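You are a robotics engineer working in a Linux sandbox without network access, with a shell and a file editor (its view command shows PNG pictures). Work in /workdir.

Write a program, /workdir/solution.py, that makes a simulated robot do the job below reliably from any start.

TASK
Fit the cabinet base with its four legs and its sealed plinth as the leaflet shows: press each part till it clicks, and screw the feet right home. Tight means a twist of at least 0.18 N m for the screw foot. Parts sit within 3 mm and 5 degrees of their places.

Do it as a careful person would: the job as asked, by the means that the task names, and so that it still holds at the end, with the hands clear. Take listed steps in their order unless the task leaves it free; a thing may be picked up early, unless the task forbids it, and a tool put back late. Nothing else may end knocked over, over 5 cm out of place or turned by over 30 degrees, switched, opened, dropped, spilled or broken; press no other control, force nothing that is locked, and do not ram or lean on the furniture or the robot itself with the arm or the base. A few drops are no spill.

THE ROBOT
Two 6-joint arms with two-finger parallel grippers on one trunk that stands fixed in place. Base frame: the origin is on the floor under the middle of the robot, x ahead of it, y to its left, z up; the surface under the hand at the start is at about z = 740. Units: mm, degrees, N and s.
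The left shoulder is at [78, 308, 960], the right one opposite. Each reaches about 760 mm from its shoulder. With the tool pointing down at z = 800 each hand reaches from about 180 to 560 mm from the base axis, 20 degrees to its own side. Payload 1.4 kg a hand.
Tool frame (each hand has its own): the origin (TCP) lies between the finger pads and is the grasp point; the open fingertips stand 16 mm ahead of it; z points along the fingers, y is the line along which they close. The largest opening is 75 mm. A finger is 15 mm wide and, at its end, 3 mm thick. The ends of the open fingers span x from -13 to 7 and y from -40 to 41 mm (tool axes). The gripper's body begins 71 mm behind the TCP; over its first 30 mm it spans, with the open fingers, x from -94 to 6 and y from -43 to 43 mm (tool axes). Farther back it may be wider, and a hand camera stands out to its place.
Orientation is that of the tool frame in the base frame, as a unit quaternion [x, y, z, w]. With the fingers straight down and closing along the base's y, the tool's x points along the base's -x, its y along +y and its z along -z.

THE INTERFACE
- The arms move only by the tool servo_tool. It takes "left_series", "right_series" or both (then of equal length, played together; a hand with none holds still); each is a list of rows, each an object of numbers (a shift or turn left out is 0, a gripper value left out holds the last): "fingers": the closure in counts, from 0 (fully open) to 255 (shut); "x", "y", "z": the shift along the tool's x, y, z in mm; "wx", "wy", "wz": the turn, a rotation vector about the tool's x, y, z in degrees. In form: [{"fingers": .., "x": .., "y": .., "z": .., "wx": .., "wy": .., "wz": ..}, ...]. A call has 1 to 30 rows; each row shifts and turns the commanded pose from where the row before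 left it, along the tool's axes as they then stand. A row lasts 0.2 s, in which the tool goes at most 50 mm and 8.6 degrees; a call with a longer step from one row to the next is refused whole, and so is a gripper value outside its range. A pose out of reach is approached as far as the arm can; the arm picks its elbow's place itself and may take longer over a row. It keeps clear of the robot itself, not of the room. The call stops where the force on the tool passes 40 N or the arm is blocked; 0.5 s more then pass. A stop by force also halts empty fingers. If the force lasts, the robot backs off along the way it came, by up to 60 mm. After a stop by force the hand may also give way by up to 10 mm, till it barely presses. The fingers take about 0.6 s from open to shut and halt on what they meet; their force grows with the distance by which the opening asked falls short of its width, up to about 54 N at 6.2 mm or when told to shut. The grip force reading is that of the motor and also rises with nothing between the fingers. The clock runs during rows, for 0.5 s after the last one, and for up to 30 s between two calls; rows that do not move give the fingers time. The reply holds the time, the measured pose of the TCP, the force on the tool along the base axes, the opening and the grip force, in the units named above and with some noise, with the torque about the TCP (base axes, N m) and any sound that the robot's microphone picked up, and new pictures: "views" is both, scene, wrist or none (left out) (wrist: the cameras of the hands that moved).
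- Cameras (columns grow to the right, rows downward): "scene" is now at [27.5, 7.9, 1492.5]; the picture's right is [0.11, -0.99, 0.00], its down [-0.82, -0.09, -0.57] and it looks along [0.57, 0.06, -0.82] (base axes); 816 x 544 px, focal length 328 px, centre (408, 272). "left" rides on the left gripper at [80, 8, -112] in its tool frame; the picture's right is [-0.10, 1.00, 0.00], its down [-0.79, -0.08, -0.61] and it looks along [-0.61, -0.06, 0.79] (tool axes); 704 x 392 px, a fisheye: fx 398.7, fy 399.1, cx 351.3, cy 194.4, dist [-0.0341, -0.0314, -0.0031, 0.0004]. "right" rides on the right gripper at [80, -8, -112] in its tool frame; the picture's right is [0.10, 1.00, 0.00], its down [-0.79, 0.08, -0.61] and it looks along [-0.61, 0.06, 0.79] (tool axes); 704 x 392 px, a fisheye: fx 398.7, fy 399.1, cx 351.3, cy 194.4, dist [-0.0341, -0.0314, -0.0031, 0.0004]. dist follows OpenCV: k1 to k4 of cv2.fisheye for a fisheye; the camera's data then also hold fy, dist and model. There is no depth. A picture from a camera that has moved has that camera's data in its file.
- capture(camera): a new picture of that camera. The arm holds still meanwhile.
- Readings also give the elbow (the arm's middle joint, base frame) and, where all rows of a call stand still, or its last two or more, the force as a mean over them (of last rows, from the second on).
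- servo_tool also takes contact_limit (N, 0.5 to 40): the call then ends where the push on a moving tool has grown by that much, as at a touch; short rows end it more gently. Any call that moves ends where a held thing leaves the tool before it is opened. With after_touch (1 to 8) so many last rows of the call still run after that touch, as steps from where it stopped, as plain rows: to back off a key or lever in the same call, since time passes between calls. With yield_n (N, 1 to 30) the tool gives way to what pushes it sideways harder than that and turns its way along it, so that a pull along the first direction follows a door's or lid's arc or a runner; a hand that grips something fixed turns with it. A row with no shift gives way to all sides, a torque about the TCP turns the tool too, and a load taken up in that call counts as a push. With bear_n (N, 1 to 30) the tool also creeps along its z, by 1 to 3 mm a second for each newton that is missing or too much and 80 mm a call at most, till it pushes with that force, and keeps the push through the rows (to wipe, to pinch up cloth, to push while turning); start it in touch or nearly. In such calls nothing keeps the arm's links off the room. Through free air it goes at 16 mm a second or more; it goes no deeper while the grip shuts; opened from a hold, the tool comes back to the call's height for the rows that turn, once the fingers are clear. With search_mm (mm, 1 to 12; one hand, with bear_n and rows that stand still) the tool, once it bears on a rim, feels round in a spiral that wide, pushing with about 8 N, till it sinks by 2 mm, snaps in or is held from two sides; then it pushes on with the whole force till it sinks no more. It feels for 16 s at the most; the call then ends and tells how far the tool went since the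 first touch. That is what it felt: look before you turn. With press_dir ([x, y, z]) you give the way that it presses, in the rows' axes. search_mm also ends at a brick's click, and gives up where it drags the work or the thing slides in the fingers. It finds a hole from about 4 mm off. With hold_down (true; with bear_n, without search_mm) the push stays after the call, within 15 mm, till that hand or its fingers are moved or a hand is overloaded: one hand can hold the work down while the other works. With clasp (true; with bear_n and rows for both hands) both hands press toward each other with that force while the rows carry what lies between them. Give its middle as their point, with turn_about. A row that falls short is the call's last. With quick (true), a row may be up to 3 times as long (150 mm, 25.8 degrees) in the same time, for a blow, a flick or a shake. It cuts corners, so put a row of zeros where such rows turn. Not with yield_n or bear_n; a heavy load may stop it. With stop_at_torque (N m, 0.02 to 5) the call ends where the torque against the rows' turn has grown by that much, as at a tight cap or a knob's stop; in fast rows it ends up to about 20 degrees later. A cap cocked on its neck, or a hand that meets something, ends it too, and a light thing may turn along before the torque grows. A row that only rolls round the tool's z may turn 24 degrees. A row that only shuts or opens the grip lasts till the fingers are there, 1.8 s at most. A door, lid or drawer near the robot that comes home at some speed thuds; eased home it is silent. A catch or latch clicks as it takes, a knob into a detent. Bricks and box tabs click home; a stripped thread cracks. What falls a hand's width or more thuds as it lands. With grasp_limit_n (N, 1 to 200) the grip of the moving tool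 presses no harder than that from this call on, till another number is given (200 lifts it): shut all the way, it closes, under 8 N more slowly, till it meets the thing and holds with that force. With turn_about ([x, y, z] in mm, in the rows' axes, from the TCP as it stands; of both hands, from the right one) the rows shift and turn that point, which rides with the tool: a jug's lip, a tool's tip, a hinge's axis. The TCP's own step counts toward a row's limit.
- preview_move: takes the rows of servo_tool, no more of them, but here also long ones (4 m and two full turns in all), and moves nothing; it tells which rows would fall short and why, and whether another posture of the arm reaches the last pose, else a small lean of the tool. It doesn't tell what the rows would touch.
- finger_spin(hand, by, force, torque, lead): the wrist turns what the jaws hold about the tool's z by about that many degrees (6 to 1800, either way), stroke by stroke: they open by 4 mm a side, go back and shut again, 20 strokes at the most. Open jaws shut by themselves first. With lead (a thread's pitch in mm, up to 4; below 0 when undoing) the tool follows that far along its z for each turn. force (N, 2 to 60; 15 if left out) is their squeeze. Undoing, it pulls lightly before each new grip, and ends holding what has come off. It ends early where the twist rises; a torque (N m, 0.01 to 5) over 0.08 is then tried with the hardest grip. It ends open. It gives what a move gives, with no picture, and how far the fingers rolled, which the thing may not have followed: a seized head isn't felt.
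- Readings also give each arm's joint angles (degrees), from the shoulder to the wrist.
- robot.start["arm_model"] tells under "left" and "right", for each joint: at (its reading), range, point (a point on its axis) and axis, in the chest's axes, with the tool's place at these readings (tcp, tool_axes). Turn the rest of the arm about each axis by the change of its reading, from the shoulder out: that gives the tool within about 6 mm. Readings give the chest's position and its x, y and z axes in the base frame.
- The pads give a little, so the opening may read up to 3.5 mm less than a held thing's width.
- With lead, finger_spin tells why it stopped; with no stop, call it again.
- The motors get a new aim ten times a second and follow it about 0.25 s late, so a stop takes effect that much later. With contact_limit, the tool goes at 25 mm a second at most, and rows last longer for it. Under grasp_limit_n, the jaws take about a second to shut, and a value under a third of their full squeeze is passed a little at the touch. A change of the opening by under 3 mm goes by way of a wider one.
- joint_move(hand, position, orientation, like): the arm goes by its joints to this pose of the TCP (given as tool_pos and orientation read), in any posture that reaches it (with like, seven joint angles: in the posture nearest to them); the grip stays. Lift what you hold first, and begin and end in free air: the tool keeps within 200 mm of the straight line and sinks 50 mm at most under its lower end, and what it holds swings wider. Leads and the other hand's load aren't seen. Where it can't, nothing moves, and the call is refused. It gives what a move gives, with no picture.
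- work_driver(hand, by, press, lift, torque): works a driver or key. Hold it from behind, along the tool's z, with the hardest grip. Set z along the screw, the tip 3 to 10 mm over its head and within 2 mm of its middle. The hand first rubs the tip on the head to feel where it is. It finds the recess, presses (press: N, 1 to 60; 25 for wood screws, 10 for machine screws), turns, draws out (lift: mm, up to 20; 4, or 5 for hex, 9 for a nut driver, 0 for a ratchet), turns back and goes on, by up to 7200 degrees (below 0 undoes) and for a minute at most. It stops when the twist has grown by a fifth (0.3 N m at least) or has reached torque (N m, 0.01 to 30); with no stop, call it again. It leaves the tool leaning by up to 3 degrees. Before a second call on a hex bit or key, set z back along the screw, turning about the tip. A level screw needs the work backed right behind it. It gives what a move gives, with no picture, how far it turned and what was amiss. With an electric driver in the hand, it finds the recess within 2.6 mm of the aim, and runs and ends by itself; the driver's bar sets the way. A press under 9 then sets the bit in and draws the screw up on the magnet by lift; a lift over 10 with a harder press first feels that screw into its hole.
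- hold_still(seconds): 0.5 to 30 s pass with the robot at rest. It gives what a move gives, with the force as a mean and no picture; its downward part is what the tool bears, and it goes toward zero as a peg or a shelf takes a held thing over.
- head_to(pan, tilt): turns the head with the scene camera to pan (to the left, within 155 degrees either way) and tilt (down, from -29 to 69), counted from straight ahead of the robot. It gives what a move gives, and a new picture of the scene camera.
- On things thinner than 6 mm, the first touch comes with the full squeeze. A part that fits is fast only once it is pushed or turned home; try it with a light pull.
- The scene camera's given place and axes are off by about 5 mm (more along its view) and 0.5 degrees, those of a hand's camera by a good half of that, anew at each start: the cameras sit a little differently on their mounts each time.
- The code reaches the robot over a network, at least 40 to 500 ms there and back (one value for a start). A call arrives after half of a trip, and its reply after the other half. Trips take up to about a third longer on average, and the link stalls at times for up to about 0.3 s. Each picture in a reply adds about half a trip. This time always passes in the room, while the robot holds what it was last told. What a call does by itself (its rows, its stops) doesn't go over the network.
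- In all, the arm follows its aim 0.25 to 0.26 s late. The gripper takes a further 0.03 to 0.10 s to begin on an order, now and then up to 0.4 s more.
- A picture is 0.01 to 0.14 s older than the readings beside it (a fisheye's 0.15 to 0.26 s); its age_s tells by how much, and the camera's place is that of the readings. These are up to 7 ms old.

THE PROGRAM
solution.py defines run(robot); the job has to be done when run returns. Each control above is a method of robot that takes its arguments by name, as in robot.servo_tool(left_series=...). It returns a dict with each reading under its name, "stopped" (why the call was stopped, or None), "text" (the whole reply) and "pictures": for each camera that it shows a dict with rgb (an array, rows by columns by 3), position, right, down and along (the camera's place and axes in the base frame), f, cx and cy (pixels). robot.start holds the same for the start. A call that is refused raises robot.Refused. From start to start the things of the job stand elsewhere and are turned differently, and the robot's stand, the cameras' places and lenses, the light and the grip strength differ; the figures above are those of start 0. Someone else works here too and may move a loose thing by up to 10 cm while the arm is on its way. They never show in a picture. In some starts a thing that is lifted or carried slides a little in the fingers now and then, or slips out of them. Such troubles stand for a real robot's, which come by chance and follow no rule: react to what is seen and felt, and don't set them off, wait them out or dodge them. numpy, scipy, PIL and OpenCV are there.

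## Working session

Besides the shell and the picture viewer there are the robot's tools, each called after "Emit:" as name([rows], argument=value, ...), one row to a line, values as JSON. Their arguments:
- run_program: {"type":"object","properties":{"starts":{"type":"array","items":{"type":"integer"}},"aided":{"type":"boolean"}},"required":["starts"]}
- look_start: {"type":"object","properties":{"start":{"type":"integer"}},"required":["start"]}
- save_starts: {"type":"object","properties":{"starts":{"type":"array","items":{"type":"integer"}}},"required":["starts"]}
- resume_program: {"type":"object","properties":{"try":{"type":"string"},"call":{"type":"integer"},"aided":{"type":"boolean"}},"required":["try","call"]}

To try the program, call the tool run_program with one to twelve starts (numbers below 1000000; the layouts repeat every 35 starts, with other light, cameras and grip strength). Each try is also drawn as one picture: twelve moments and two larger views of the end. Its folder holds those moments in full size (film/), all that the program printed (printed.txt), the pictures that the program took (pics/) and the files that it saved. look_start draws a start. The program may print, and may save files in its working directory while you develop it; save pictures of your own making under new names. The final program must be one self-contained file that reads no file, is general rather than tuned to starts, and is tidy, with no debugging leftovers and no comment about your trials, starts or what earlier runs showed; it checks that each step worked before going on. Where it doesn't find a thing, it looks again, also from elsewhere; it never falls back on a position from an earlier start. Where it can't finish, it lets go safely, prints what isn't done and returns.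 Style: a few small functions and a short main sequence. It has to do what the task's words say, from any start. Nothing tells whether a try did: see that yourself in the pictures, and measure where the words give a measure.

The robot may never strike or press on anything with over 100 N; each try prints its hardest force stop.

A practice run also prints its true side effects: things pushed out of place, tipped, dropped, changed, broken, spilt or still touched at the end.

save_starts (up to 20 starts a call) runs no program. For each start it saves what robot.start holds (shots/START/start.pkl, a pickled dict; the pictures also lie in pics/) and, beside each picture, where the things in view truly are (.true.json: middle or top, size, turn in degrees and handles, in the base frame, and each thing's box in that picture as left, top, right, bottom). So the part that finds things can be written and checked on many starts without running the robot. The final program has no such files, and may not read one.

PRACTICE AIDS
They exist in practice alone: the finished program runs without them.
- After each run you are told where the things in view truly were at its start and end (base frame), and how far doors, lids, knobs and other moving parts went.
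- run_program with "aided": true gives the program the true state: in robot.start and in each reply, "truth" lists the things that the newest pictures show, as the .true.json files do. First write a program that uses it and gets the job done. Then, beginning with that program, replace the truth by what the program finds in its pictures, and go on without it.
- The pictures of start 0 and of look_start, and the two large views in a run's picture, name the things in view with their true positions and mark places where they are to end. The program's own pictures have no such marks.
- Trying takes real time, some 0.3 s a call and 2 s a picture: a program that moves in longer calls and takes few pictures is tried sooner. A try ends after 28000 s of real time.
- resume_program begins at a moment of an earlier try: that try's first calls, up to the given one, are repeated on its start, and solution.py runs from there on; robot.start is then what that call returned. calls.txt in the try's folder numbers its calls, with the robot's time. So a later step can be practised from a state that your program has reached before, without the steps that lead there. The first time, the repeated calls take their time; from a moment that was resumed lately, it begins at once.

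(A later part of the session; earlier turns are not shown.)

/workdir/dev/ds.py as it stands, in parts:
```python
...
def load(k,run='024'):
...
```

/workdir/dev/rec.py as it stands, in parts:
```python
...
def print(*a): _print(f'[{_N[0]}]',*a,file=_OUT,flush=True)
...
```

```bash
cd /workdir; cat src/h_grasp.py; cat src/e_bench.py
```

```text
# ---------------------------------------------------------------- picking things up

@dataclass(eq=False)
class Grip:
    T: np.ndarray   # the tool's pose in the thing's frame
    width: float
    cost: float

    @property
    def opening(self):
        return min(OPEN, self.width + 20)


def grips_at(point, width, pitches, yaws=(0,), cost=0):
    return [Grip(shift(point) @ downward(yaw, pitch) @ shift(-PINCH), width, cost + abs(pitch) / 2)
            for yaw, pitch in product(yaws, pitches)]


def grips_along(shape, height, width, yaws):
    """Grips across a long thing with the fingertips at a height; the hand may lean further near an end."""
    body = hand_balls(width)[-13:]
    grips = [grip for x, pitch in product(range(-80, 81, 40), range(-30, 71, 10))
             for grip in grips_at((x, 0, height + min(7 + abs(pitch) / 10, 10)), width, [pitch], yaws, abs(x) / 2)]
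    return [grip for grip in grips if (shape.distance(carry(grip.T, body[:, :3])) > body[:, 3]).all()]


GRIPS = {SOCKET: grips_at(9.5 * Z, 38, range(-40, 71, 10)) + grips_at(-5.5 * Z, 56, range(60, 301, 10)),
         TUBE: grips_at(24 * Z, 32, range(-135, 136, 15)),
         FOOT: grips_at(13 * Z, 51, range(-120, 121, 10)) + grips_at(7.5 * Z, 51, range(125, 236, 5)),
         CLIP: grips_at(2.5 * Z, 39.5, range(-30, 106, 15), (70, 90, 110, 250, 270, 290))
         + grips_at((0, 8.7, 2.5), 57, range(-40, 101, 10), (0, 180)),
         BOARD: grips_along(BOARD, 20, 16, (0, 180)),
         STRIP: grips_along(STRIP, -5, 20, (0,))}
SYMMETRIES = {SOCKET: SPINS, TUBE: SPINS, FOOT: SPINS, CLIP: [np.eye(4), turn(Y * 180)],
              BOARD: [np.eye(4)], STRIP: [np.eye(4), turn(Z * 180)]}


def above(T, height):
    """A tool pose raised in the plane between its fingers."""
    return shift(height * unit(Z - T[:3, 1] * T[2, 1])) @ T


def awkwardness(bench, arm, T, opening, ignore, rise):
    """A cost for working at a tool pose, coming from some way above it (infinite: impossible)."""
    if T[2, 2] > -0.3 or abs(T[2, 1]) > 0.6 or arm.joints_for(T, 4) is None:
        return np.inf
    postures = [arm.joints_for(above(T, up), 4) for up in (0, rise / 2, rise)]
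    if any(q is None for q in postures):
        return np.inf
    balls = np.array([arm.balls(q, opening) for q in postures])
    tips = norm(balls[0, :, :3] - T[:3, 3], axis=1) < 55
    gap = min(bench.clearance(balls[:, tips], ignore).min() + 5, bench.clearance(balls[:, ~tips], ignore).min())
    if gap < 4:
        return np.inf
    room = min(map(arm.room, postures))
    stretch = max(0, -30 - min(q[2] for q in postures))
    sight = np.linspace(carry(T, arm.mount[:3, 3]), carry(T, 28 * X) - 30 * Z, 14)[:10]
    blind = bench.clearance(np.c_[sight, [4] * 10], ignore) < 0
    return 100 / min(gap, 15) + 100 / room + stretch + abs(postures[0][4:]).sum() / 15 + 40 * blind


def ways_to_hold(bench, thing, T, rise=50, holds=None, swing=0):
    """For each (arm, grip) that can take or leave a thing at a pose, and swing it by an angle there:
    the least cost, and that one of the thing's equivalent poses which has it."""
    ways = {}
    for arm, grip in holds or product(bench.arms, GRIPS[thing.shape]):
        distrust = {0: 0, 1: 20}.get(thing.tried.count((arm, grip)), np.inf)
        for same in (T @ symmetry for symmetry in SYMMETRIES[thing.shape]):
            cost = awkwardness(bench, arm, same @ grip.T, grip.opening, [thing], rise) + grip.cost / 2 + distrust
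            if swing and cost < np.inf:
                cost = max(cost, awkwardness(bench, arm, same @ turn(-Z * swing) @ grip.T, grip.opening, [thing], 30))
            if cost < ways.get((arm, grip), [np.inf])[0]:
                ways[arm, grip] = cost, same
    return ways


SLIPS = np.array([shift(PINCH + (x, 0, z)) @ turn(Y * angle) @ shift(-PINCH)
                  for x, z, _ in disc(12, 1.5) for angle in (-12, -6, 0, 6, 12)])


def check_grip(bench, arm, views):
    """Sees how the held thing sits in the fingers; the first view is the arm's own."""
    shape, to_tool, views = arm.held.shape, inv(views[0].tool), [copy(view) for view in views]
    screens = [Thing(part.shape, to_tool @ part.T) for part in bench.all(TUBE, CLIP, FOOT) if not shape.rings]
    spread = 1, 5, 1 + 3 * (shape is CLIP and arm.width < 45), 5, 0.5 * len(views) ** 2, 5
    for view in views:
        view.T = to_tool @ view.T
    found = fit(views, shape, arm.grip, np.repeat((0.6, 0.3), 3) if shape is FOOT else spread, (4, 3, 2), screens)
    for angle in (-7.5, 0, 7.5) if shape in (FOOT, CLIP) else (0,):
        for _, guess in likeliest(views, shape, arm.grip @ turn(Z * angle), SLIPS, 2, 3, screens):
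            slipped = fit(views, shape, guess, spread, (7, 5, 3, 2, 2), screens, arm.grip)
            doubt = 0.01 + apart(slipped.T, found.T) * (0.01 if shape.rings else 0.003)
            found = slipped if slipped.support > found.support + doubt else found
    [show(f'h{k}', v, [(shape, found.T)]) for k, v in enumerate(views)]; print('  inhand', round(found.support, 2), untwist(inv(arm.grip) @ found.T), arm.width)  #DBG
    if found.support < (0.38 if len(views) == 1 else 0.25):
        raise Setback(f"the {shape.name} has moved in the fingers")
    arm.grip = found.T


def approach(bench, arm, T, grip):
    """Takes the hand to above a grip, with the other arm out of the way; it opens wide where there is room."""
    goal = arm.reach(above(T @ grip.T, 50))
    wide, narrow = bench.clearance([arm.balls(goal, OPEN), arm.balls(goal, grip.opening)])
    opening = OPEN if wide > min(10, narrow - 1) else grip.opening
    park(bench, bench.other(arm))
    if arm.width > opening + 3:
        arm.set_fingers(opening)
    travel(bench, arm, goal, opening)


def look_again(bench, arm, thing):
    """Sees from close by exactly where a loose thing is."""
    view, shape, screens = arm.look(), thing.shape, bench.around(thing)
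    poses = [slide(view, shape, thing.T @ turn(Z * angle), 30, 1.5, screens)[1]
             for angle in ((-7.5, 0, 7.5) if shape.rings else (0,))]
    spread = (3, 3, 3, 6, 6, 1.5) if shape in LEGS else (0.3, 0.3, 3 if shape.rings else 0.5, 4, 4, 1)
    spread = (3, 3, 3, 3, 3, 4) if shape is CLIP and 15 < tilt(thing.T) < 165 else spread
    found = best_fit(fit([view], shape, T, spread, screens=screens, prior=thing.T) for T in [thing.T, *poses])
    show('p', view, [(shape, found.T)]); print('pick', shape.name, arm.side, thing.at, round(tilt(thing.T)), round(found.support, 2), untwist(inv(thing.T) @ found.T))  #DBG
    if found.support < 0.33:
        raise bench.lose(thing)
    thing.T = aligned(found.T[:3, 3], found.T[:3, 2], thing.T[:3, 1]) if shape in LEGS else found.T


def take_hold(bench, arm, thing, grip):
    goal, arm.source, arm.clicks = thing.T @ grip.T, thing.T, thing.clicks
    arm.move(above(goal, 9), 8, grip.opening)
    arm.move(goal, 2)
    arm.settle(goal)
    if apart(arm.tool, goal) > 5:
        raise bench.lose(thing)
    arm.set_fingers(0)
    arm.send([], rest=2)
    print('  grip', arm.width, untwist(inv(thing.T @ grip.T) @ arm.tool))  #DBG
    if abs(arm.width + 1 - grip.width) > 4:
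        raise bench.lose(thing)
    miss = carry(inv(arm.tool) @ thing.T, grip.T[:3, 3])
    arm.held, arm.grip, arm.span = thing, shift(miss * [1, 0, 1]) @ inv(grip.T), arm.width
    if thing.shape in LEGS:   # the fingers square a round thing up
        arm.grip = aligned(arm.grip[:3, 3] * [1, 0, 1], arm.grip[:3, 2] * [1, 0, 1], arm.grip[:3, 1])


def pick_up(bench, arm, thing, grip):
    approach(bench, arm, thing.T, grip)
    look_again(bench, arm, thing)
    take_hold(bench, arm, thing, grip)
    arm.move(above(arm.tool, 45), 8)
    if thing.shape.rings:
        check_grip(bench, arm, [arm.look()])


def withdraw(arm, rise=50):
    """Lifts the hand, or draws it back where it cannot reach any higher."""
    paths = (arm.line(arm.tool, above(arm.tool @ shift(-back * Z), rise - back)) for back in (0, rise / 2, rise))
    arm.follow(next(filter(None, paths), []))


def let_go(arm):
    """Eases off, opens the fingers and lifts them clear."""
    arm.relax()
    tool = arm.tool
    arm.set_fingers(arm.width + 20)
    if arm.held:
        arm.held.T, arm.held.clicks, arm.held = tool @ arm.grip, arm.clicks, None
    withdraw(arm)


# ---------------------------------------------------------------- changing the grip

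RESTS = {SOCKET: [tipped(27), tipped(113)], TUBE: [tipped(0), tipped(93)], FOOT: [tipped(52), tipped(90)],
         CLIP: [tipped(0), *ON_EDGE], BOARD: [tipped(0)], STRIP: [tipped(0)]}   # the stances in which parts lie still


def resting_places(bench, thing):
    """Some random poses in which a thing would rest on a free part of the bench."""
    shape, bare = thing.shape, KDTree(bench.bare[:, :2])
    supports = [None] * 8 + bench.all(PANEL) + bench.all(TRAY) * (not shape.rings)
    for support in CHANCE.choice(supports, 3000):
        spot = carry(support.T, CHANCE.uniform(-1, 1, 3) * [60, 30, 0]) if support else CHANCE.choice(bench.bare)
        T = standing(shape, turn(Z * CHANCE.uniform(0, 360)) @ CHANCE.choice(RESTS[shape]), spot)
        points = carry(T, shape.points[::10])
        if support or bare.query((points[:, None] + disc(25, 25))[..., :2])[0].max() < 12:
            if all(other.shape.distance(carry(inv(other.T), points)).min() > 25
                   for other in bench.things if other not in (thing, support)):
                yield T


def set_down(bench, arm, T):
    """Leaves the held thing at rest in a pose."""
    travel(bench, arm, arm.reach(above(T @ inv(arm.grip), 40)))
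    arm.hop(shift(4 * Z) @ T @ inv(arm.grip))
    arm.move(shift(-5 * Z) @ arm.tool, 1.5, load=0)
    thing = arm.held
    let_go(arm)
    thing.T, thing.seat = T, None


def cheapest(first, second):
    """The least cost of a hold that two sets of ways have in common, and that hold."""
    return min(((first[hold][0] + second[hold][0], hold) for hold in first if hold in second),
               key=lambda way: way[0], default=(np.inf, None))


def put_aside(bench, arm):
    """Sets the held thing down in a handy free place, or else where it was taken from."""
    hold, best = (arm, Grip(inv(arm.grip), arm.width, 0)), (np.inf, arm.source)
    for k, T in enumerate(resting_places(bench, arm.held)):
        cost, same = ways_to_hold(bench, arm.held, T, 50, [hold]).get(hold, (np.inf, T))
        if cost + tilt(T) < best[0]:
            best = cost + tilt(T), same
        if best[0] < 30 + k / 5:
            break
    set_down(bench, arm, best[1])


def drag_nearer(bench, thing):
    """Lays the shut fingers on top of a thing that is too far away to grip, and draws it nearer."""
    arm = min(bench.arms, key=lambda arm: norm(arm.base - thing.at))
    outward = unit((thing.at - arm.base) * [1, 1, 0])
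    points = carry(thing.T, thing.shape.points)
    top = points[points[:, 2] > points[:, 2].max() - 3]
    spot = 0.3 * top.mean(0) + 0.7 * top[np.argmin(top @ outward)]
    for pitch, roll in product(range(40, 73, 4), (-90, 90, -70, 70)):
        start = shift(spot) @ downward(heading(outward), pitch) @ turn(Z * roll) @ shift(-14 * Z)
        end = shift(-70 * outward) @ start
        path = arm.joints_for(start, 2) is not None and arm.line(start, end, 4, 2)
        if path and bench.clearance([arm.balls(q, 0) for q in path], [thing]).min() > 4:
            print('drag', pitch, roll)  #DBG
            park(bench, bench.other(arm))
            travel(bench, arm, arm.reach(shift(30 * Z) @ start), 0)
            arm.move(start, 4, load=0)
            arm.follow(path, load=arm.lead_for(path[0], 14 * Z, -2 * Z))
            arm.move(shift(50 * Z) @ end)
            return


def fetch(bench, thing):
    """Takes a thing that no proper grip suits with a skewed or shallow one, and puts it somewhere handier."""
    skews = np.array([0, 10, 15 * (thing.shape in LEGS), 14, 0, 16])
    for scale in np.linspace(0.5, 1.3, 10):
        grips = [Grip(grip.T @ twist(scale * CHANCE.uniform(-skews, skews)), grip.width, 0)
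                 for grip in CHANCE.choice(GRIPS[thing.shape], 1500)]
        grips = [grip for grip in grips
                 if thing.shape.distance(carry(grip.T, 12 * Z + np.outer((-1, 1), Y) * (grip.width / 2 - 0.7))).max() < 0]
        ways = ways_to_hold(bench, thing, thing.T, 50, product(bench.arms, grips))
        if ways:
            (arm, grip), (_, thing.T) = min(ways.items(), key=lambda way: way[1][0])
            print('fetch', scale, len(ways), arm.side, untwist(grip.T), 180 - tilt(thing.T @ grip.T))  #DBG
            pick_up(bench, arm, thing, grip)
            return put_aside(bench, arm)
    drag_nearer(bench, thing)
    raise bench.lose(thing)


def regrip(bench, thing, now, wanted):
    """Puts a thing down so that it comes nearer to being held in one of the wanted ways."""
    onward, hold = dict(wanted), None
    for k, T in zip(range(150 if now else 0), resting_places(bench, thing)):
        ways = ways_to_hold(bench, thing, T)
        rest = 100 + tilt(T) / 2 + cheapest(ways, onward)[0]
        for hold, (cost, same) in ways.items():
            if cost + rest < onward.get(hold, [np.inf])[0]:
                onward[hold] = cost + rest, same
        cost, hold = cheapest(now, onward)
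        if cost < 200 + 6 * k:
            break
    if hold is None:
        return fetch(bench, thing)
    print('regrip', k, round(cost), hold[0].side, round(180 - tilt(hold[1].T)), hold[1].width, onward[hold][1][:3, 3], round(tilt(onward[hold][1])))  #DBG
    thing.T = now[hold][1]
    pick_up(bench, hold[0], thing, hold[1])
    set_down(bench, hold[0], onward[hold][1])


# ---------------------------------------------------------------- the bench: keeping clear

READY = np.array([0, 0, 15, 65, 0, 0.0])    # a posture with the hand high above the bench
STRETCHED = np.array([-180, -180, -55, -180, -70, -180])   # no route goes below these joint angles
CHANCE = np.random.default_rng(0)


class Bench:
    """The arms and what is known of the things around them."""

    def __init__(self, robot):
        self.robot = robot
        self.arms = [Arm(robot, "left"), Arm(robot, "right")]
        self.things = [Thing(STAND, np.eye(4))]
        self.panel = None
        self.table, self.bare = None, None    # the table's corners, and the points of it that lie bare
        self.scene_error = np.eye(4)
        self.lost_at = TABLE * Z + 400 * X    # where a thing was last missed
        self.searched = False                 # whether it has been looked for since

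    def other(self, arm):
        return self.arms[arm is self.arms[0]]

    def all(self, *shapes):
        return [thing for thing in self.things if thing.shape in shapes]

    def around(self, thing):
        """The other things that may hide some of this one."""
        return [other for other in self.things
                if other is not thing and apart(other.T, thing.T) < other.shape.radius + thing.shape.radius + 100]

    def lose(self, thing):
        """Forgets a thing that was missed; one that has been put in its seat only at the third time."""
        thing.misses += 1
        if thing.seat is None or thing.misses > 2:
            self.things.remove(thing)
            self.lost_at, self.searched = thing.at, False
        return Setback(f"the {thing.shape.name} is not where it was")

    def clearance(self, balls, ignore=()):
        """For each set of balls, the gap to the table and to the things on it."""
        balls = np.array(balls)
        gaps = np.minimum(balls[..., 2] - TABLE, BODY.distance(balls[..., :3])) - balls[..., 3]
        for thing in self.things:
            if thing in ignore or any(thing is arm.held for arm in self.arms):
                continue
            near = norm(balls[..., :3] - thing.at, axis=-1) < thing.shape.radius + 70
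            if near.any():
                gap = thing.shape.distance(carry(inv(thing.T), balls[near][:, :3])) - balls[near][:, 3]
                gaps[near] = np.minimum(gaps[near], gap)
        return gaps.min(-1)

    def move_panel(self, T):
        change = T @ inv(self.panel.T)
        for thing in self.things:
            if thing.seat is not None:
                thing.T = change @ thing.T

    def scene(self):
        view = View(self.robot.capture(camera="scene")["pictures"]["scene"])
        view.T = view.T @ self.scene_error
        for arm in self.arms:
            arm.hide_in(view)
        view.hide(STAND.points, 4)
        return view


def gap_between(some, others):
    return (norm(some[..., None, :3] - others[:, :3], axis=-1) - some[..., 3:] - others[:, 3]).min((-1, -2))


def loaded_balls(arm, q, opening):
    """The arm's balls, with those of the thing that it holds."""
    balls = arm.balls(q, opening)
    if arm.held is None:
        return balls
    points = arm.held.shape.points
    points = carry(arm.tool_at(q) @ arm.grip, points[::max(3, len(points) // 150)])
    return np.vstack([balls, np.c_[points, np.full(len(points), 2)]])


def joint_path(start, goal, step):
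    count = int(np.max(abs(goal - start) * [1.4, 1.4, 1, 0.8, 0.7, 0.6]) / step) + 2
    share = np.arange(1, count + 1) / count
    return list(start + np.outer(share - np.sin(2 * np.pi * share) / 9, goal - start))


def ways_up(arm, q):
    """This posture and some above it."""
    T = arm.tool_at(q)
    inward = unit((arm.base - T[:3, 3]) * [1, 1, 0])
    raised = [arm.joints_for(shift(up * Z + back * inward) @ T, 1)
              for up, back in ((50, 0), (50, 30), (110, 0), (110, 50), (160, 100))]
    ready = [np.r_[q[0], READY[1:5], q[5]], np.r_[q[0], -20, 25, 50, 0, q[5]]]
    return [q] + [posture for posture in raised if posture is not None] + ready


def ways_round(arm, start, goal):
    """Some random postures on the first half of a way."""
    postures = start + np.outer(CHANCE.uniform(0, 0.6, 10), goal - start) + CHANCE.normal(0, 14, (10, 6))
    return list(np.clip(postures - [0, 10, 0, 0, 0, 0], np.maximum(arm.limits[0] + 4, STRETCHED), arm.limits[1] - 4))


def route(bench, arm, goal, opening):
    """A short route by way of two postures that keeps clear of everything."""
    other = bench.other(arm)
    other_balls = loaded_balls(other, other.q, other.width)[::-2]

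    def gaps(path):
        balls = np.array([loaded_balls(arm, q, opening) for q in path])
        return np.minimum(bench.clearance(balls), gap_between(balls[:, ::-2], other_balls))

    def wanted_gap(q):
        T = arm.tool_at(q)
        return min(18, *(gap - 3 + apart(T, end) / 9 for end, gap in ends))

    def clear(a, b):
        path = joint_path(a, b, 3)
        return all((gaps(part) > [wanted_gap(q) for q in part]).all() for part in (path[::-5], path))

    ends = list(zip((arm.tool_at(arm.q), arm.tool_at(goal)), gaps([arm.q, goal])))
    exits, entries, new_exits, new_entries = [], [], ways_up(arm, arm.q), ways_up(arm, goal)
    for _ in range(12):
        new_exits = [q for q in new_exits if len(exits) < 12 and clear(arm.q, q)]
        new_entries = [q for q in new_entries if len(entries) < 20 and clear(goal, q)]
        entries += new_entries
        routes = [[arm.q, a, b, goal] for a, b in [*product(new_exits, entries), *product(exits, new_entries)]]
        for stops in sorted(routes, key=lambda stops: norm(np.diff(stops, axis=0), axis=1).sum()):
            if clear(*stops[1:3]):
                return stops
        exits += new_exits
        new_exits, new_entries = ways_round(arm, arm.q, goal), ways_round(arm, goal, arm.q)
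    raise Setback(f"no clear route for the {arm.side} arm")


def travel(bench, arm, goal, opening=None):
    """Takes the arm through free air to these joint angles."""
    stops = route(bench, arm, goal, max(arm.width, opening or 0))
    step, arm.watching = 4.5 if arm.held else 7, False
    arm.follow([q for a, b in zip(stops, stops[1:]) if a is not b for q in joint_path(a, b, step)], opening)


def park(bench, arm):
    goal = READY + [75 * arm.outward, 0, 0, 0, 0, 0]
    if abs(goal - arm.q).max() > 5:
        travel(bench, arm, goal)


def vantages(bench, arm, point, distances, gap=30, leans=(-25, 0, 25), planned=()):
    """Postures in free air from which the hand's camera looks at a point; they also keep clear
    of the postures planned for the other arm."""
    other, postures = bench.other(arm), []
    other_balls = np.vstack([loaded_balls(other, q, other.width) for q in (other.q, *planned) if q is not None])
    for yaw, pitch, lean, distance in product(range(-150, 151, 30), (-15, 5, 25), leans, distances):
        T = shift(point) @ downward(yaw, pitch) @ turn(X * lean)
        q = arm.joints_for(T @ shift(distance * np.array([0.42, 0, -0.9]) - arm.mount[:3, 3]), 6)
        if q is not None and arm.tool_at(q)[2, 3] > TABLE + 125:
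            balls = arm.balls(q, OPEN)
            if min(bench.clearance(balls), gap_between(balls, other_balls)) > gap:
                postures.append(q)
    return postures
```

```bash
cd /workdir; cat src/d_arm.py; cat src/l_main.py; ls runs/035_start124 | head -100 | tr '\n' ' '; sed -n 368,378p runs/035_start124/calls.txt | cut -c1-400
```

```text
# ---------------------------------------------------------------- one arm

JOINTS = [0, 1, 3, 4, 5, 6]                           # where the six joints are in the readings
UPRIGHT = np.array([0, 0, 90, 0, 90, 0])              # the readings from which angles count here
LINKS = np.array([(20, 0, 0), (0, 0, 264), (245, 0, 60), (74, 0, 0), (0, 0, 0)], float)
FLANGE = twist([0, 90, 0, 166.3, 0, -44])
STIFFNESS = np.radians([80, 80, 80, 11, 10, 10]) * 1000   # N mm a degree
SLACK = np.array([0.28, 0.7, 0.55, 0.42, 0.45, 0.42])     # lag from friction
BACKLASH = np.array([0.17, 0.05, 0, 0.02, 0.055, 0.065])
SAG = np.array([0, 0.18, 0, 0.5, 1.1, 0])                 # for each 100 mm of the hand's lever
FINGER = np.array([(16, -7, 2.5), (3, -16, 4.8), (-10, -25, 7), (-28, -40, 14),
                   (-50, -70, 23), (-62, -94, 24)])   # sections: z, x of the back edge, thickness
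OPEN = 75.0
PINCH = np.array([0, 0, 9.0])    # the point of the tool that is laid on a gripped thing


def finger_corners(side, opening, sections):
    return np.array([(x, side * (opening / 2 + y), z) for z, back, thick in sections
                     for x in np.linspace(6, back, 2 + int(-back // 12)) for y in (0, thick)])


@cache
def hand_balls(opening):
    """Balls (x, y, z, radius) that stand for the hand, in its tool frame."""
    fingers = np.vstack([finger_corners(side, opening, FINGER) for side in (-1, 1)])
    body = [(x, y, -82, 20) for x in (-12, -44, -76) for y in (-28, 0, 28)]
    return np.vstack([np.c_[fingers, np.zeros(len(fingers))], body,
                      [(-44, 0, -125, 34), (20, 0, -125, 14), (50, 0, -125, 14), (90, 0, -124, 27)]])


def rows_between(A, B):
    step = untwist(inv(A) @ B)
    count = int(max(norm(step[:3]) / 8.4, norm(step[3:]) / 48)) + 1
    marks = [twist(step * k / count) for k in range(count + 1)]
    return [dict(zip(("wx", "wy", "wz", "x", "y", "z"), untwist(inv(a) @ b).tolist()))
            for a, b in zip(marks, marks[1:])]


class Arm:
    """One arm: its calibrated kinematics, its camera, and moves that allow for joint friction."""

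    def __init__(self, robot, side):
        self.robot, self.side = robot, side
        self.outward = 1 if side == "left" else -1
        self.base = np.array([60, 300 * self.outward, 960.0])
        self.signs = np.array([-self.outward, 1, 1, 1, self.outward, -self.outward])
        ranges = np.array(robot.start["arm_model"][side]["range"])[JOINTS]
        self.limits = np.sort((ranges.T - UPRIGHT) * self.signs, 0)
        self.errors = np.zeros((4, 6))  # the joints' offsets and sags, twists of the base and the camera
        self.lean, self.play = np.zeros(6), np.zeros(6)   # taken-up friction and backlash
        self.held, self.grip, self.span = None, None, 0   # the thing in the hand, its pose there, its width
        self.source, self.clicks = None, 0                # where that thing was taken from; its clicks
        self.watching = False   # whether it stands ready to look at the other hand's work
        self.read(robot.start)
        self.aim = self.q.copy()
        self.mount = inv(self.frames(self.q)[-1]) @ View(robot.start["pictures"][side]).T

    # kinematics

    def frames(self, q):
        T, frames = np.eye(4), []
        for link, axis, angle in zip([self.base, *LINKS], (Z, Y, Y, Y, Z, X), q):
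            T = T @ pose(cv2.Rodrigues(axis * np.radians(angle))[0], link)
            frames.append(T)
        return np.array(frames + [T @ FLANGE])

    def jacobian(self, q, point=(0, 0, 0)):
        """How a point of the tool (mm) and the tool's turn follow each joint, per radian."""
        frames = self.frames(q)
        axes = frames[range(6), :3, [2, 1, 1, 1, 2, 0]]
        return np.c_[np.cross(axes, carry(frames[-1], point) - frames[:6, :3, 3]), axes].T

    def sag(self, angles):
        return -(SAG + self.errors[1]) * self.jacobian(angles, (-35, 0, -100))[2] / 100

    def true_frames(self, q):
        angles = q + self.errors[0]
        mounting = shift(self.base) @ twist(self.errors[2]) @ shift(-self.base)
        return mounting @ self.frames(angles + self.sag(angles))

    def tool_at(self, q):
        return self.true_frames(q)[-1]

    def camera_at(self, q):
        return self.tool_at(q) @ twist(self.errors[3]) @ self.mount

    @property
    def tool(self):
        return self.tool_at(self.q + self.play)

    def joints_for(self, T, margin=0.0):
        """The joint angles for a tool pose, or None where it is out of reach."""
        flange = inv(shift(self.base) @ twist(self.errors[2])) @ T @ inv(FLANGE)
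        wrist = flange[:3, 3]
        plane = turn(Z * heading(wrist))[:3, :3].T
        wrist, (ahead, across, _) = plane @ wrist, (plane @ flange[:3, :3]).T
        pitch, yaw = np.degrees([np.arctan2(-ahead[2], ahead[0]), np.arcsin(ahead[1] * 0.999999)])
        pitch = wrapped(pitch - 45) + 45
        across = (turn(Y * pitch) @ turn(Z * yaw))[:3, :3].T @ across
        span = wrist - LINKS[0] - turn(Y * pitch)[:3, :3] @ LINKS[3]
        upper, fore, length = norm(LINKS[1]), norm(LINKS[2]), norm(span)
        if not 100 < length < upper + fore - 1 - 2.5 * margin:
            return None
        rise = heading(span[::2])
        lift = np.degrees(np.arccos((upper ** 2 + length ** 2 - fore ** 2) / (2 * upper * length)))
        droop = np.degrees(np.arccos((fore ** 2 + length ** 2 - upper ** 2) / (2 * fore * length)))
        shoulder, forearm = 90 - rise - lift, droop - rise + heading(LINKS[2, ::2])
        angles = np.array([-heading(plane[:, 0]), shoulder, forearm - shoulder, pitch - forearm,
                           yaw, heading(across[1:])])
        q = angles - self.errors[0] - self.sag(angles)
        return q if self.room(q) > margin else None

    def room(self, q):
        """How far the joints are from their limits, both as they read and as they truly stand."""
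        both = np.array([q, q + self.errors[0]])
        return min((both - self.limits[0]).min(), (self.limits[1] - both).min())

    def reach(self, T):
        q = self.joints_for(T)
        if q is None:
            raise Setback(f"out of the {self.side} arm's reach")
        return q

    def line(self, A, B, step=10.0, margin=0.0):
        """The joint angles along a straight move of the tool, or None."""
        way = untwist(inv(A) @ B)
        count = int(max(norm(way[3:]), 3 * norm(way[:3])) / step) + 1
        path = [self.joints_for(A @ twist(way * (k + 1) / count), margin) for k in range(count)]
        return None if any(q is None for q in path) else path

    def balls(self, q, opening):
        frames = self.true_frames(q)
        hand, (elbow, wrist, knuckle) = hand_balls(round(opening)), frames[2:5, :3, 3]
        links = np.vstack([np.linspace(elbow, wrist, 5), knuckle, knuckle + 40 * frames[4, :3, 2]])
        return np.vstack([np.c_[carry(frames[-1], hand[:, :3]), hand[:, 3]], np.c_[links, [42] * 7]])

    # talking to the robot

    def read(self, reply):
        q = (np.array(reply[self.side + "_joint angles"])[JOINTS] - UPRIGHT) * self.signs
        slope = np.radians(self.jacobian(q)[:3])
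        miss = reply[self.side + "_tool_pos"] - self.frames(q)[-1, :3, 3]
        self.q = q + slope.T @ solve(slope @ slope.T + 12 * np.eye(3), miss)
        self.width = reply[self.side + "_grip_width"]
        self.force = np.array(reply.get(self.side + "_mean force", reply[self.side + "_force"]))
        self.torque = np.array(reply[self.side + "_torque"])
        self.clicks += any(sound in reply["text"] for sound in ("snap", "click")) - ("pop" in reply["text"])

    def send(self, aims, opening=None, rest=1, **options):
        """Leads the command through these joint angles, one to a row; tells what stopped it, if anything."""
        poses, lead = [self.frames(aim)[-1] for aim in [self.aim, *aims]], self.aim - self.q
        rows = [row for A, B in zip(poses, poses[1:]) for row in rows_between(A, B)]
        rows += [{"x": 0.0} for _ in range(rest)]
        if opening is not None:
            rows[0]["fingers"] = round(255 * (1 - min(opening, OPEN) / OPEN))
        for aim in aims:
            lean = self.lean + aim - self.aim
            self.aim, self.lean = aim, np.clip(lean, -SLACK, SLACK)
            self.play = np.clip(self.play - (lean - self.lean), -BACKLASH, BACKLASH)
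        for first in range(0, len(rows), 30):
            reply = self.robot.servo_tool(**{self.side + "_series": rows[first:first + 30]}, **options)
            self.read(reply)
            if reply["stopped"]:
                self.aim, self.lean = self.q.copy(), np.zeros(6)
                return reply["stopped"]
            if "out of reach" in reply["text"]:
                self.aim = self.q + lead
                return "kept short of its aim"
        return None

    def lead_for(self, q, point, force, torque=(0, 0, 0)):
        """How far the command has to lead for a point of the tool to exert a force and torque (N mm)."""
        return self.jacobian(q, point).T @ np.r_[force, torque] / STIFFNESS

    def burden(self, q):
        return self.lead_for(q, self.grip[:3, 3], self.held.shape.weight * Z) if self.held else np.zeros(6)

    def follow(self, path, opening=None, load=None, **options):
        """Moves through these joint angles, each joint led by as much as friction holds it back.
        A load is a further lead that builds up against a contact; a move without one ends in
        free air, and so tells how far the robot's command has drifted."""
        aims, lean, last = [], self.lean, self.q + self.play
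        for q in path:
            lean = np.clip(lean + SLACK * (q - last) / 0.1, -SLACK, SLACK)
            aims.append(q + (0 if load is None else load) + self.burden(q) + lean * (1 + BACKLASH / SLACK))
            last = q
        stopped = self.send(aims, opening, **options)
        if stopped and "stop_at_torque" not in options:
            raise Setback(f"the {self.side} arm was {stopped}")
        if load is None:
            self.aim = self.aim + 0.6 * np.clip(self.q + self.play - last, -1.5, 1.5)
        return stopped

    def move(self, T, step=10.0, opening=None, load=None):
        """Moves the tool straight to a pose, by a step (mm) a row."""
        path = self.line(self.tool, T, step)
        if path is None:
            raise Setback(f"out of the {self.side} arm's reach")
        self.follow(path, opening, load)

    def settle(self, T):
        """Brings the tool close to a pose, unless it comes down on something."""
        for _ in range(3):
            if apart(T, self.tool) > 2 and self.force[2] < 5:
                self.move(T)

    def hop(self, T):
        """Lifts the tool and lowers it straight to a pose.  Every joint comes in from one side,
        so that friction acts alike in each hop."""
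        end = self.reach(T)
        way = 3 * (end - self.reach(shift(-5 * Z) @ T))
        detour = np.where(way < -0.02, -1, 1) * np.maximum(2 * SLACK - 0.75 * abs(way), 0)
        shares = np.linspace(1, 0, 9)[:, None]
        self.follow([end + way / 2, *(end + shares * way + np.maximum(shares - 0.25, 0) / 0.75 * detour)])

    def relax(self):
        self.send(list(np.linspace(self.aim, self.q, 3)[1:]))
        self.lean = np.zeros(6)

    def set_fingers(self, opening, **options):
        self.send([], opening, rest=2, **options)

    def look(self):
        view = View(self.robot.capture(camera=self.side)["pictures"][self.side])
        view.q = self.q + self.play
        return self.register(view, self.width)

    def hide_in(self, view):
        """Masks this arm in another camera's view."""
        balls = self.balls(self.q, self.width)
        corners = balls[:, None, :3] + balls[:, None, 3:] * np.vstack([np.eye(3), -np.eye(3)])
        for piece in (corners[:-20], corners[-20:-7], corners[-7:]):
            view.hide(piece.reshape(-1, 3), 3)
        return view

    def register(self, view, opening, margin=3):
        """Gives a view its calibrated pose and masks the hand in it."""
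        view.T, view.tool = self.camera_at(view.q), self.tool_at(view.q)
        for side, k in product((-1, 1), range(len(FINGER) - 1)):
            view.hide(carry(view.tool, finger_corners(side, opening, FINGER[k:k + 2])), margin)
        view.hide(carry(view.tool, list(product((6, -94), (-62, 0, 62), (-61, -100)))), margin)
        return view


# ---------------------------------------------------------------- the job

PATIENCE = 20   # how many setbacks are put up with


def set_up(bench):
    """Finds the panel, calibrates on it and notes what the hands have to keep off."""
    bench.things, bench.scene_error = bench.all(STAND), np.eye(4)
    for arm in bench.arms:
        park(bench, arm)
    scene = bench.scene()
    seen = find_panel(scene)
    if seen is None:
        bench.robot.head_to(pan=CHANCE.uniform(-15, 15), tilt=CHANCE.uniform(50, 65))
        raise Setback("the base panel is not to be seen")
    bench.panel = Thing(PANEL, seen, np.eye(4))
    bench.things.append(bench.panel)
    calibrate(bench, scene)
    scene = overview(bench)
    seen = find_panel(scene)
    if seen is None or apart(seen, bench.panel.T) > 8:
        raise Setback("the base panel has been moved")
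    find_furnishings(bench, scene)


def choose(bench, shape):
    """Shares the loose parts of a kind out among their seats; gives the next part and its seat, each
    with the ways to hold the part there.  Tall parts go to the least handy seats first."""
    things = [thing for thing in bench.all(shape) if thing.seat is None]
    seats = [seat for seat in SEATS[shape] if not any(thing.seat is seat for thing in bench.all(shape))]
    if not things:
        raise Setback(f"no {shape.name} is to be seen")
    now = [ways_to_hold(bench, thing, thing.T) for thing in things]
    astray = [thing for thing in things if (abs(carry(inv(bench.panel.T), thing.at)) < 140).all()]
    then = [ways_into(bench, (astray + things)[0], seat) for seat in seats]
    costs = np.array([[min(cheapest(first, second)[0], 300) for second in then] for first in now])
    order = min(permutations(range(len(seats)), len(things)), key=lambda order: costs[range(len(things)), order].sum())
    pairs = [(things[i] not in astray, len(then[k]) * (-1 if shape is SOCKET else 1), i, k)
             for i, k in enumerate(order) if then[k]]
    print('choose', shape.name, costs.round().tolist(), [len(w) for w in now], [len(w) for w in then], order)  #DBG
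    if not pairs:
        raise Setback(f"the place for a {shape.name} cannot be reached")
    *_, i, k = min(pairs)
    return things[i], now[i], seats[k], then[k]


def slide_panel(bench, arm):
    """Slides the panel by the held socket, if some of its seats are too far from the robot or too near it."""
    holes, plinth = (carry(bench.panel.T, places)[:, 0] for places in (HOLES, PLINTH))
    wanted = max(235 - holes.min(), 0) + min(515 - plinth.max(), 545 - holes.max(), 0)
    rim, way, step = carry(bench.panel.T, PANEL.points * [1, 1, 0] - 5 * Z), 0, 5 * np.sign(wanted)
    fitted = [thing for thing in bench.things if thing.seat is not None]

    def gap(way):
        return bench.clearance(np.c_[rim + way * X, 0 * rim[:, 0]], fitted)

    while abs(way) < abs(wanted) and gap(way + step) > min(6, gap(0) - 2) and awkwardness(
            bench, arm, shift((way + step) * X) @ arm.tool, 60, [bench.panel], 50) < 100:
        way += step
    if abs(way) > 20:
        arm.relax()
        before = arm.tool
        arm.move(shift(way * X) @ before, 5, load=0)
        bench.move_panel(level(arm.tool @ inv(before) @ bench.panel.T, TABLE + 18))
        print('drawn', wanted, way, untwist(bench.panel.T), arm.force, arm.torque)  #DBG


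def finish(bench, arm, place):
    """Presses the held part home and lets go of it; a leg's part has to click, any other is looked at."""
    thing = arm.held
    if press_home(bench, arm, place, 0) and thing.shape is SOCKET:
        slide_panel(bench, arm)
    if not thing.shape.rings:
        centre(bench, arm, place)
    let_go(arm)
    if not (thing.clicks > 0 if thing.shape in LEGS else looks_home(bench, arm, thing)):
        raise Setback(f"a {thing.shape.name} is not quite home")
    thing.T, thing.home = bench.panel.T @ thing.seat, True


def insert(bench, arm, seat):
    """Puts the held part into a seat; a foot is only started in its thread."""
    thing, place = arm.held, hover(bench, arm, seat)
    thing.seat = seat
    (hook_on if thing.shape is STRIP else enter)(bench, arm, place)
    return let_go(arm) if thing.shape is FOOT else finish(bench, arm, place)


def put_in(bench, shape):
    """Picks a loose part up so that it can go into its seat, and puts it in."""
    for _ in range(6):
        thing, now, seat, then = choose(bench, shape)
        hold = cheapest(now, then)[1]
        if hold:
            break
        regrip(bench, thing, now, then)
    else:
        raise Setback(f"no grip was found for a {shape.name}")
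    (arm, grip), thing.T = hold, now[hold][1]
    print('plan', shape.name, arm.side, seat[:2, 3], 'pitch', round(180 - tilt(grip.T)), grip.T[:3, 3], grip.width)  #DBG
    pick_up(bench, arm, thing, grip)
    thing.tried += (hold,)
    insert(bench, arm, seat)


def put_right(bench, thing):
    """Presses a part again that is not home yet; a loose part of the plinth is lifted and put in anew."""
    ways = ways_into(bench, thing, thing.seat, rise=50)
    if not ways:
        raise Setback(f"the {thing.shape.name} cannot be reached")
    (arm, grip), (_, same) = min(ways.items(), key=lambda way: way[1][0])
    symmetry, thing.tried = inv(bench.panel.T @ thing.seat) @ same, ((arm, grip),)
    approach(bench, arm, shift((thing.at - same[:3, 3]) * Z) @ same, grip)
    post_watcher(bench, arm, thing, same @ grip.T)
    thing.home = looks_home(bench, arm, thing) and thing.shape not in LEGS
    if thing.home:
        return
    thing.T = pose(same[:3, :3], thing.at) if thing.shape in LEGS else thing.T @ symmetry
    take_hold(bench, arm, thing, grip)
    if thing.shape in LEGS or thing.clicks > 0:
        return finish(bench, arm, thing.seat @ symmetry)
    arm.move(above(arm.tool, DEPTH[thing.shape] + 25 - offset(bench, arm, thing.seat @ symmetry)[2]), 5)
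    insert(bench, arm, thing.seat)


def fit_next(bench, shape):
    """Takes the next step with the parts of a kind."""
    thing = next((thing for thing in bench.all(shape) if thing.seat is not None and not thing.home), None)
    if thing is None:
        put_in(bench, shape)
    elif shape is FOOT:
        screw_home(bench, thing)
    else:
        put_right(bench, thing)


def holds_loose(bench, arm):
    """Whether a hand still holds its part, and that part is not fast in its seat."""
    if arm.held is None or abs(arm.width - arm.span) > 5:
        return False
    return arm.held.seat is None or not (resists_pull(bench, arm) if arm.held.shape is FOOT else arm.clicks > 0)


def free_hands(bench):
    """Puts down what the hands still hold, and parks them."""
    for arm in sorted(bench.arms, key=lambda arm: arm.held is not None):
        thing = arm.held
        arm.send([])
        if holds_loose(bench, arm):
            arm.relax()
            withdraw(arm, 50 + 25 * (thing.shape is CLIP))
            put_aside(bench, arm)
        elif thing or arm.tool[2, 3] < TABLE + 140:
            let_go(arm)
            if thing and thing.seat is None:
                bench.lose(thing)
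        park(bench, arm)


def unfinished(bench):
    return [shape for shape, seats in SEATS.items() if sum(thing.home for thing in bench.all(shape)) < len(seats)]


def work(bench):
    """Goes on with the job from where it stands."""
    if not bench.all(TRAY):
        set_up(bench)
    free_hands(bench)
    while unfinished(bench):
        shape = unfinished(bench)[0]
        take_stock(bench, shape)
        checkpoint(bench)  #DBG
        fit_next(bench, shape)
        for thing in bench.all(*unfinished(bench)[:1]):   # a long part is looked for anew when its turn comes
            if thing.shape is not shape and not thing.shape.rings and thing.seat is None:
                bench.things.remove(thing)


def run(robot):
    bench = Bench(robot)
    bench = resume(robot, bench)  #DBG
    for _ in range(PATIENCE):
        try:
            work(bench)
            break
        except (Setback, robot.Refused, ValueError) as setback:
            print("Setback:", setback)
            print(traceback.format_exc().count('File'), [f.name for f in traceback.extract_tb(setback.__traceback__)])  #DBG
    for _ in range(3):
        with suppress(Setback, robot.Refused):
            free_hands(bench)
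            break
    left = ", ".join(shape.name for shape in unfinished(bench))
    print(f"Not done: {left}" if left else "The legs and the plinth are fitted.")
calls.txt d0094_p.jpg d0100_h0.jpg d0103_h0.jpg d0103_t.jpg d0106_h0.jpg d0106_t.jpg d0118_p.jpg d0124_h0.jpg d0126_h0.jpg d0126_t.jpg d0129_h0.jpg d0129_t.jpg d0131_h0.jpg d0131_t.jpg d0143_p.jpg d0149_h0.jpg d0151_h0.jpg d0151_t.jpg d0154_h0.jpg d0154_t.jpg d0156_h0.jpg d0156_t.jpg d0158_h0.jpg d0158_t.jpg d0160_h0.jpg d0160_t.jpg d0170_p.jpg d0177_h0.jpg d0186_p.jpg d0194_h0.jpg d0204_p.jpg d0210_h0.jpg d0212_h0.jpg d0212_t.jpg d0214_h0.jpg d0214_t.jpg d0217_h0.jpg d0217_t.jpg d0219_h0.jpg d0219_t.jpg d0221_h0.jpg d0221_t.jpg d0232_p.jpg d0239_h0.jpg d0241_h0.jpg d0241_t.jpg d0243_h0.jpg d0243_t.jpg d0247_h0.jpg d0247_t.jpg d0259_p.jpg d0265_h0.jpg d0267_h0.jpg d0267_t.jpg d0269_h0.jpg d0269_t.jpg d0280_p.jpg d0286_h0.jpg d0288_h0.jpg d0288_t.jpg d0291_h0.jpg d0291_t.jpg d0303_p.jpg d0309_h0.jpg d0311_h0.jpg d0311_t.jpg d0315_h0.jpg d0315_t.jpg d0328_p.jpg d0334_h0.jpg d0336_h0.jpg d0336_t.jpg d0339_h0.jpg d0339_t.jpg d0349_f0.jpg d0349_t.jpg d0354_p.jpg d0371_p.jpg d0390_p.jpg d0409_p.jpg d0428_p.jpg d0447_p.jpg d0474_p.jpg d0501_p.jpg film film.png log.pkl log.txt pics printed.txt solution.py state0092.pkl state0115.pkl state0141.pkl state0167.pkl state0228.pkl state0256.pkl state0278.pkl state0300.pkl 368 762.6 s servo_tool
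369 764.5 s servo_tool
370 771.3 s servo_tool
371 771.4 s capture
372 773.6 s servo_tool
373 775.4 s servo_tool
374 776.2 s servo_tool
375 777.4 s servo_tool
376 778.4 s servo_tool
377 780.2 s servo_tool
378 786.8 s servo_tool
```

View /workdir/runs/035_start124/d0371_p.jpg

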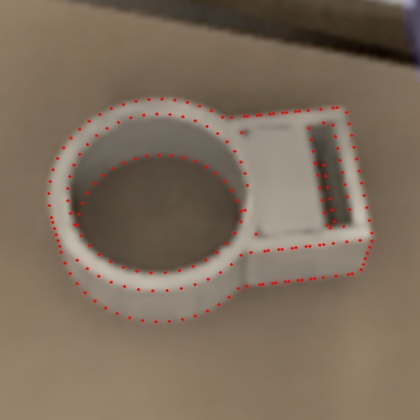

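```bash
cd /workdir; cat dev/lg.sh; cat dev/base0.py | head -80; python3 - <<'E'
import pickle
L=pickle.load(open('runs/035_start124/log.pkl','rb'))
print(type(L),len(L))
for e in L[368:378]:
    print(str(e)[:900])
E
```

```text
#!/bin/bash
# lg.sh run from to
awk -v a=${2:-0} -v b=${3:-99999} '{n=$1; gsub(/[][]/,"",n); if ($1 !~ /^\[[0-9]+\]$/) n=last; last=n; if (n+0>=a && n+0<=b) print}' /workdir/runs/$1/log.txt | sed -e 's/  */ /g; s/\[ /[/g; s/ \]/]/g; s/own \[[^]]*\]//; s/\.0,/,/g; s/\.0\]/]/g' | cut -c1-${W:-170}
import numpy as np, cv2, pickle, time
from scipy.spatial.transform import Rotation as Rot
np.set_printoptions(precision=1,suppress=True,linewidth=200)
def pose(R,p):
    T=np.eye(4); T[:3,:3]=R; T[:3,3]=p; return T
def rot(v):
    return Rot.from_rotvec(np.radians(v)).as_matrix()
def rvec(R): return np.degrees(Rot.from_matrix(R).as_rotvec())
DOWN=np.diag([-1.,1,-1])
def ori(yaw,pitch=0,roll=0):
    return rot([0,0,yaw])@rot([0,-pitch,0])@DOWN@rot([0,0,roll])
LOG=[]
class B:
    def __init__(s,robot): s.robot=robot; s.r=robot.start
    def call(s,name,**k):
        t=time.time()
        r=getattr(s.robot,name)(**k); s.r={**s.r,**r}
        LOG.append((name,k,r))
        if s.r['stopped']: print('STOP',name,s.r['stopped'])
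        return s.r
    def T(s,h): return pose(Rot.from_quat(s.r[h+'_orientation']).as_matrix(),s.r[h+'_tool_pos'])
    def rows(s,A,G,step=30,turn=7):
        d=G[:3,3]-A[:3,3]; w=rvec(A[:3,:3].T@G[:3,:3])
        n=int(max(1,np.ceil(np.linalg.norm(d)/step),np.ceil(np.linalg.norm(w)/turn)))
        out=[];R=A[:3,:3]
        for i in range(n):
            out.append(dict(zip(['x','y','z','wx','wy','wz'],map(float,np.r_[R.T@d/n,w/n])))); R=R@rot(w/n)
        return out
    def go(s,h,p,R,step=30,**k):
        rows=s.rows(s.T(h),pose(R,p),step)
        for i in range(0,len(rows),30):
            s.call('servo_tool',**{h+'_series':rows[i:i+30]},**k)
        T=s.T(h)
        print(h,'go',np.array(p),'err',T[:3,3]-p,rvec(T[:3,:3]@R.T),'F',s.r[h+'_force'],'t',s.r['t'])
    def snap(s,c):
        return s.call('capture',camera=c)['pictures'][c]
def save():
    pickle.dump(LOG,open('log.pkl','wb'))
<class 'tuple'> 2
```

```bash
cd /workdir; cat dev/m0.py | head -90; python3 - <<'E'
import pickle
L=pickle.load(open('runs/035_start124/log.pkl','rb'))
print(type(L[0]),type(L[1]))
for e in L[1][368:376]:
    n,k,r=e[:3]
    print(n,{a:(len(b) if isinstance(b,list) else b) for a,b in k.items()}, {a:r[a] for a in r if a.startswith('left') or a in('stopped',)})
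    print('   ',r['text'][:200].replace('\n',' | '))
E
```

```text
TMAX=2600; PATIENCE=8
<class 'list'> <class 'list'>
```

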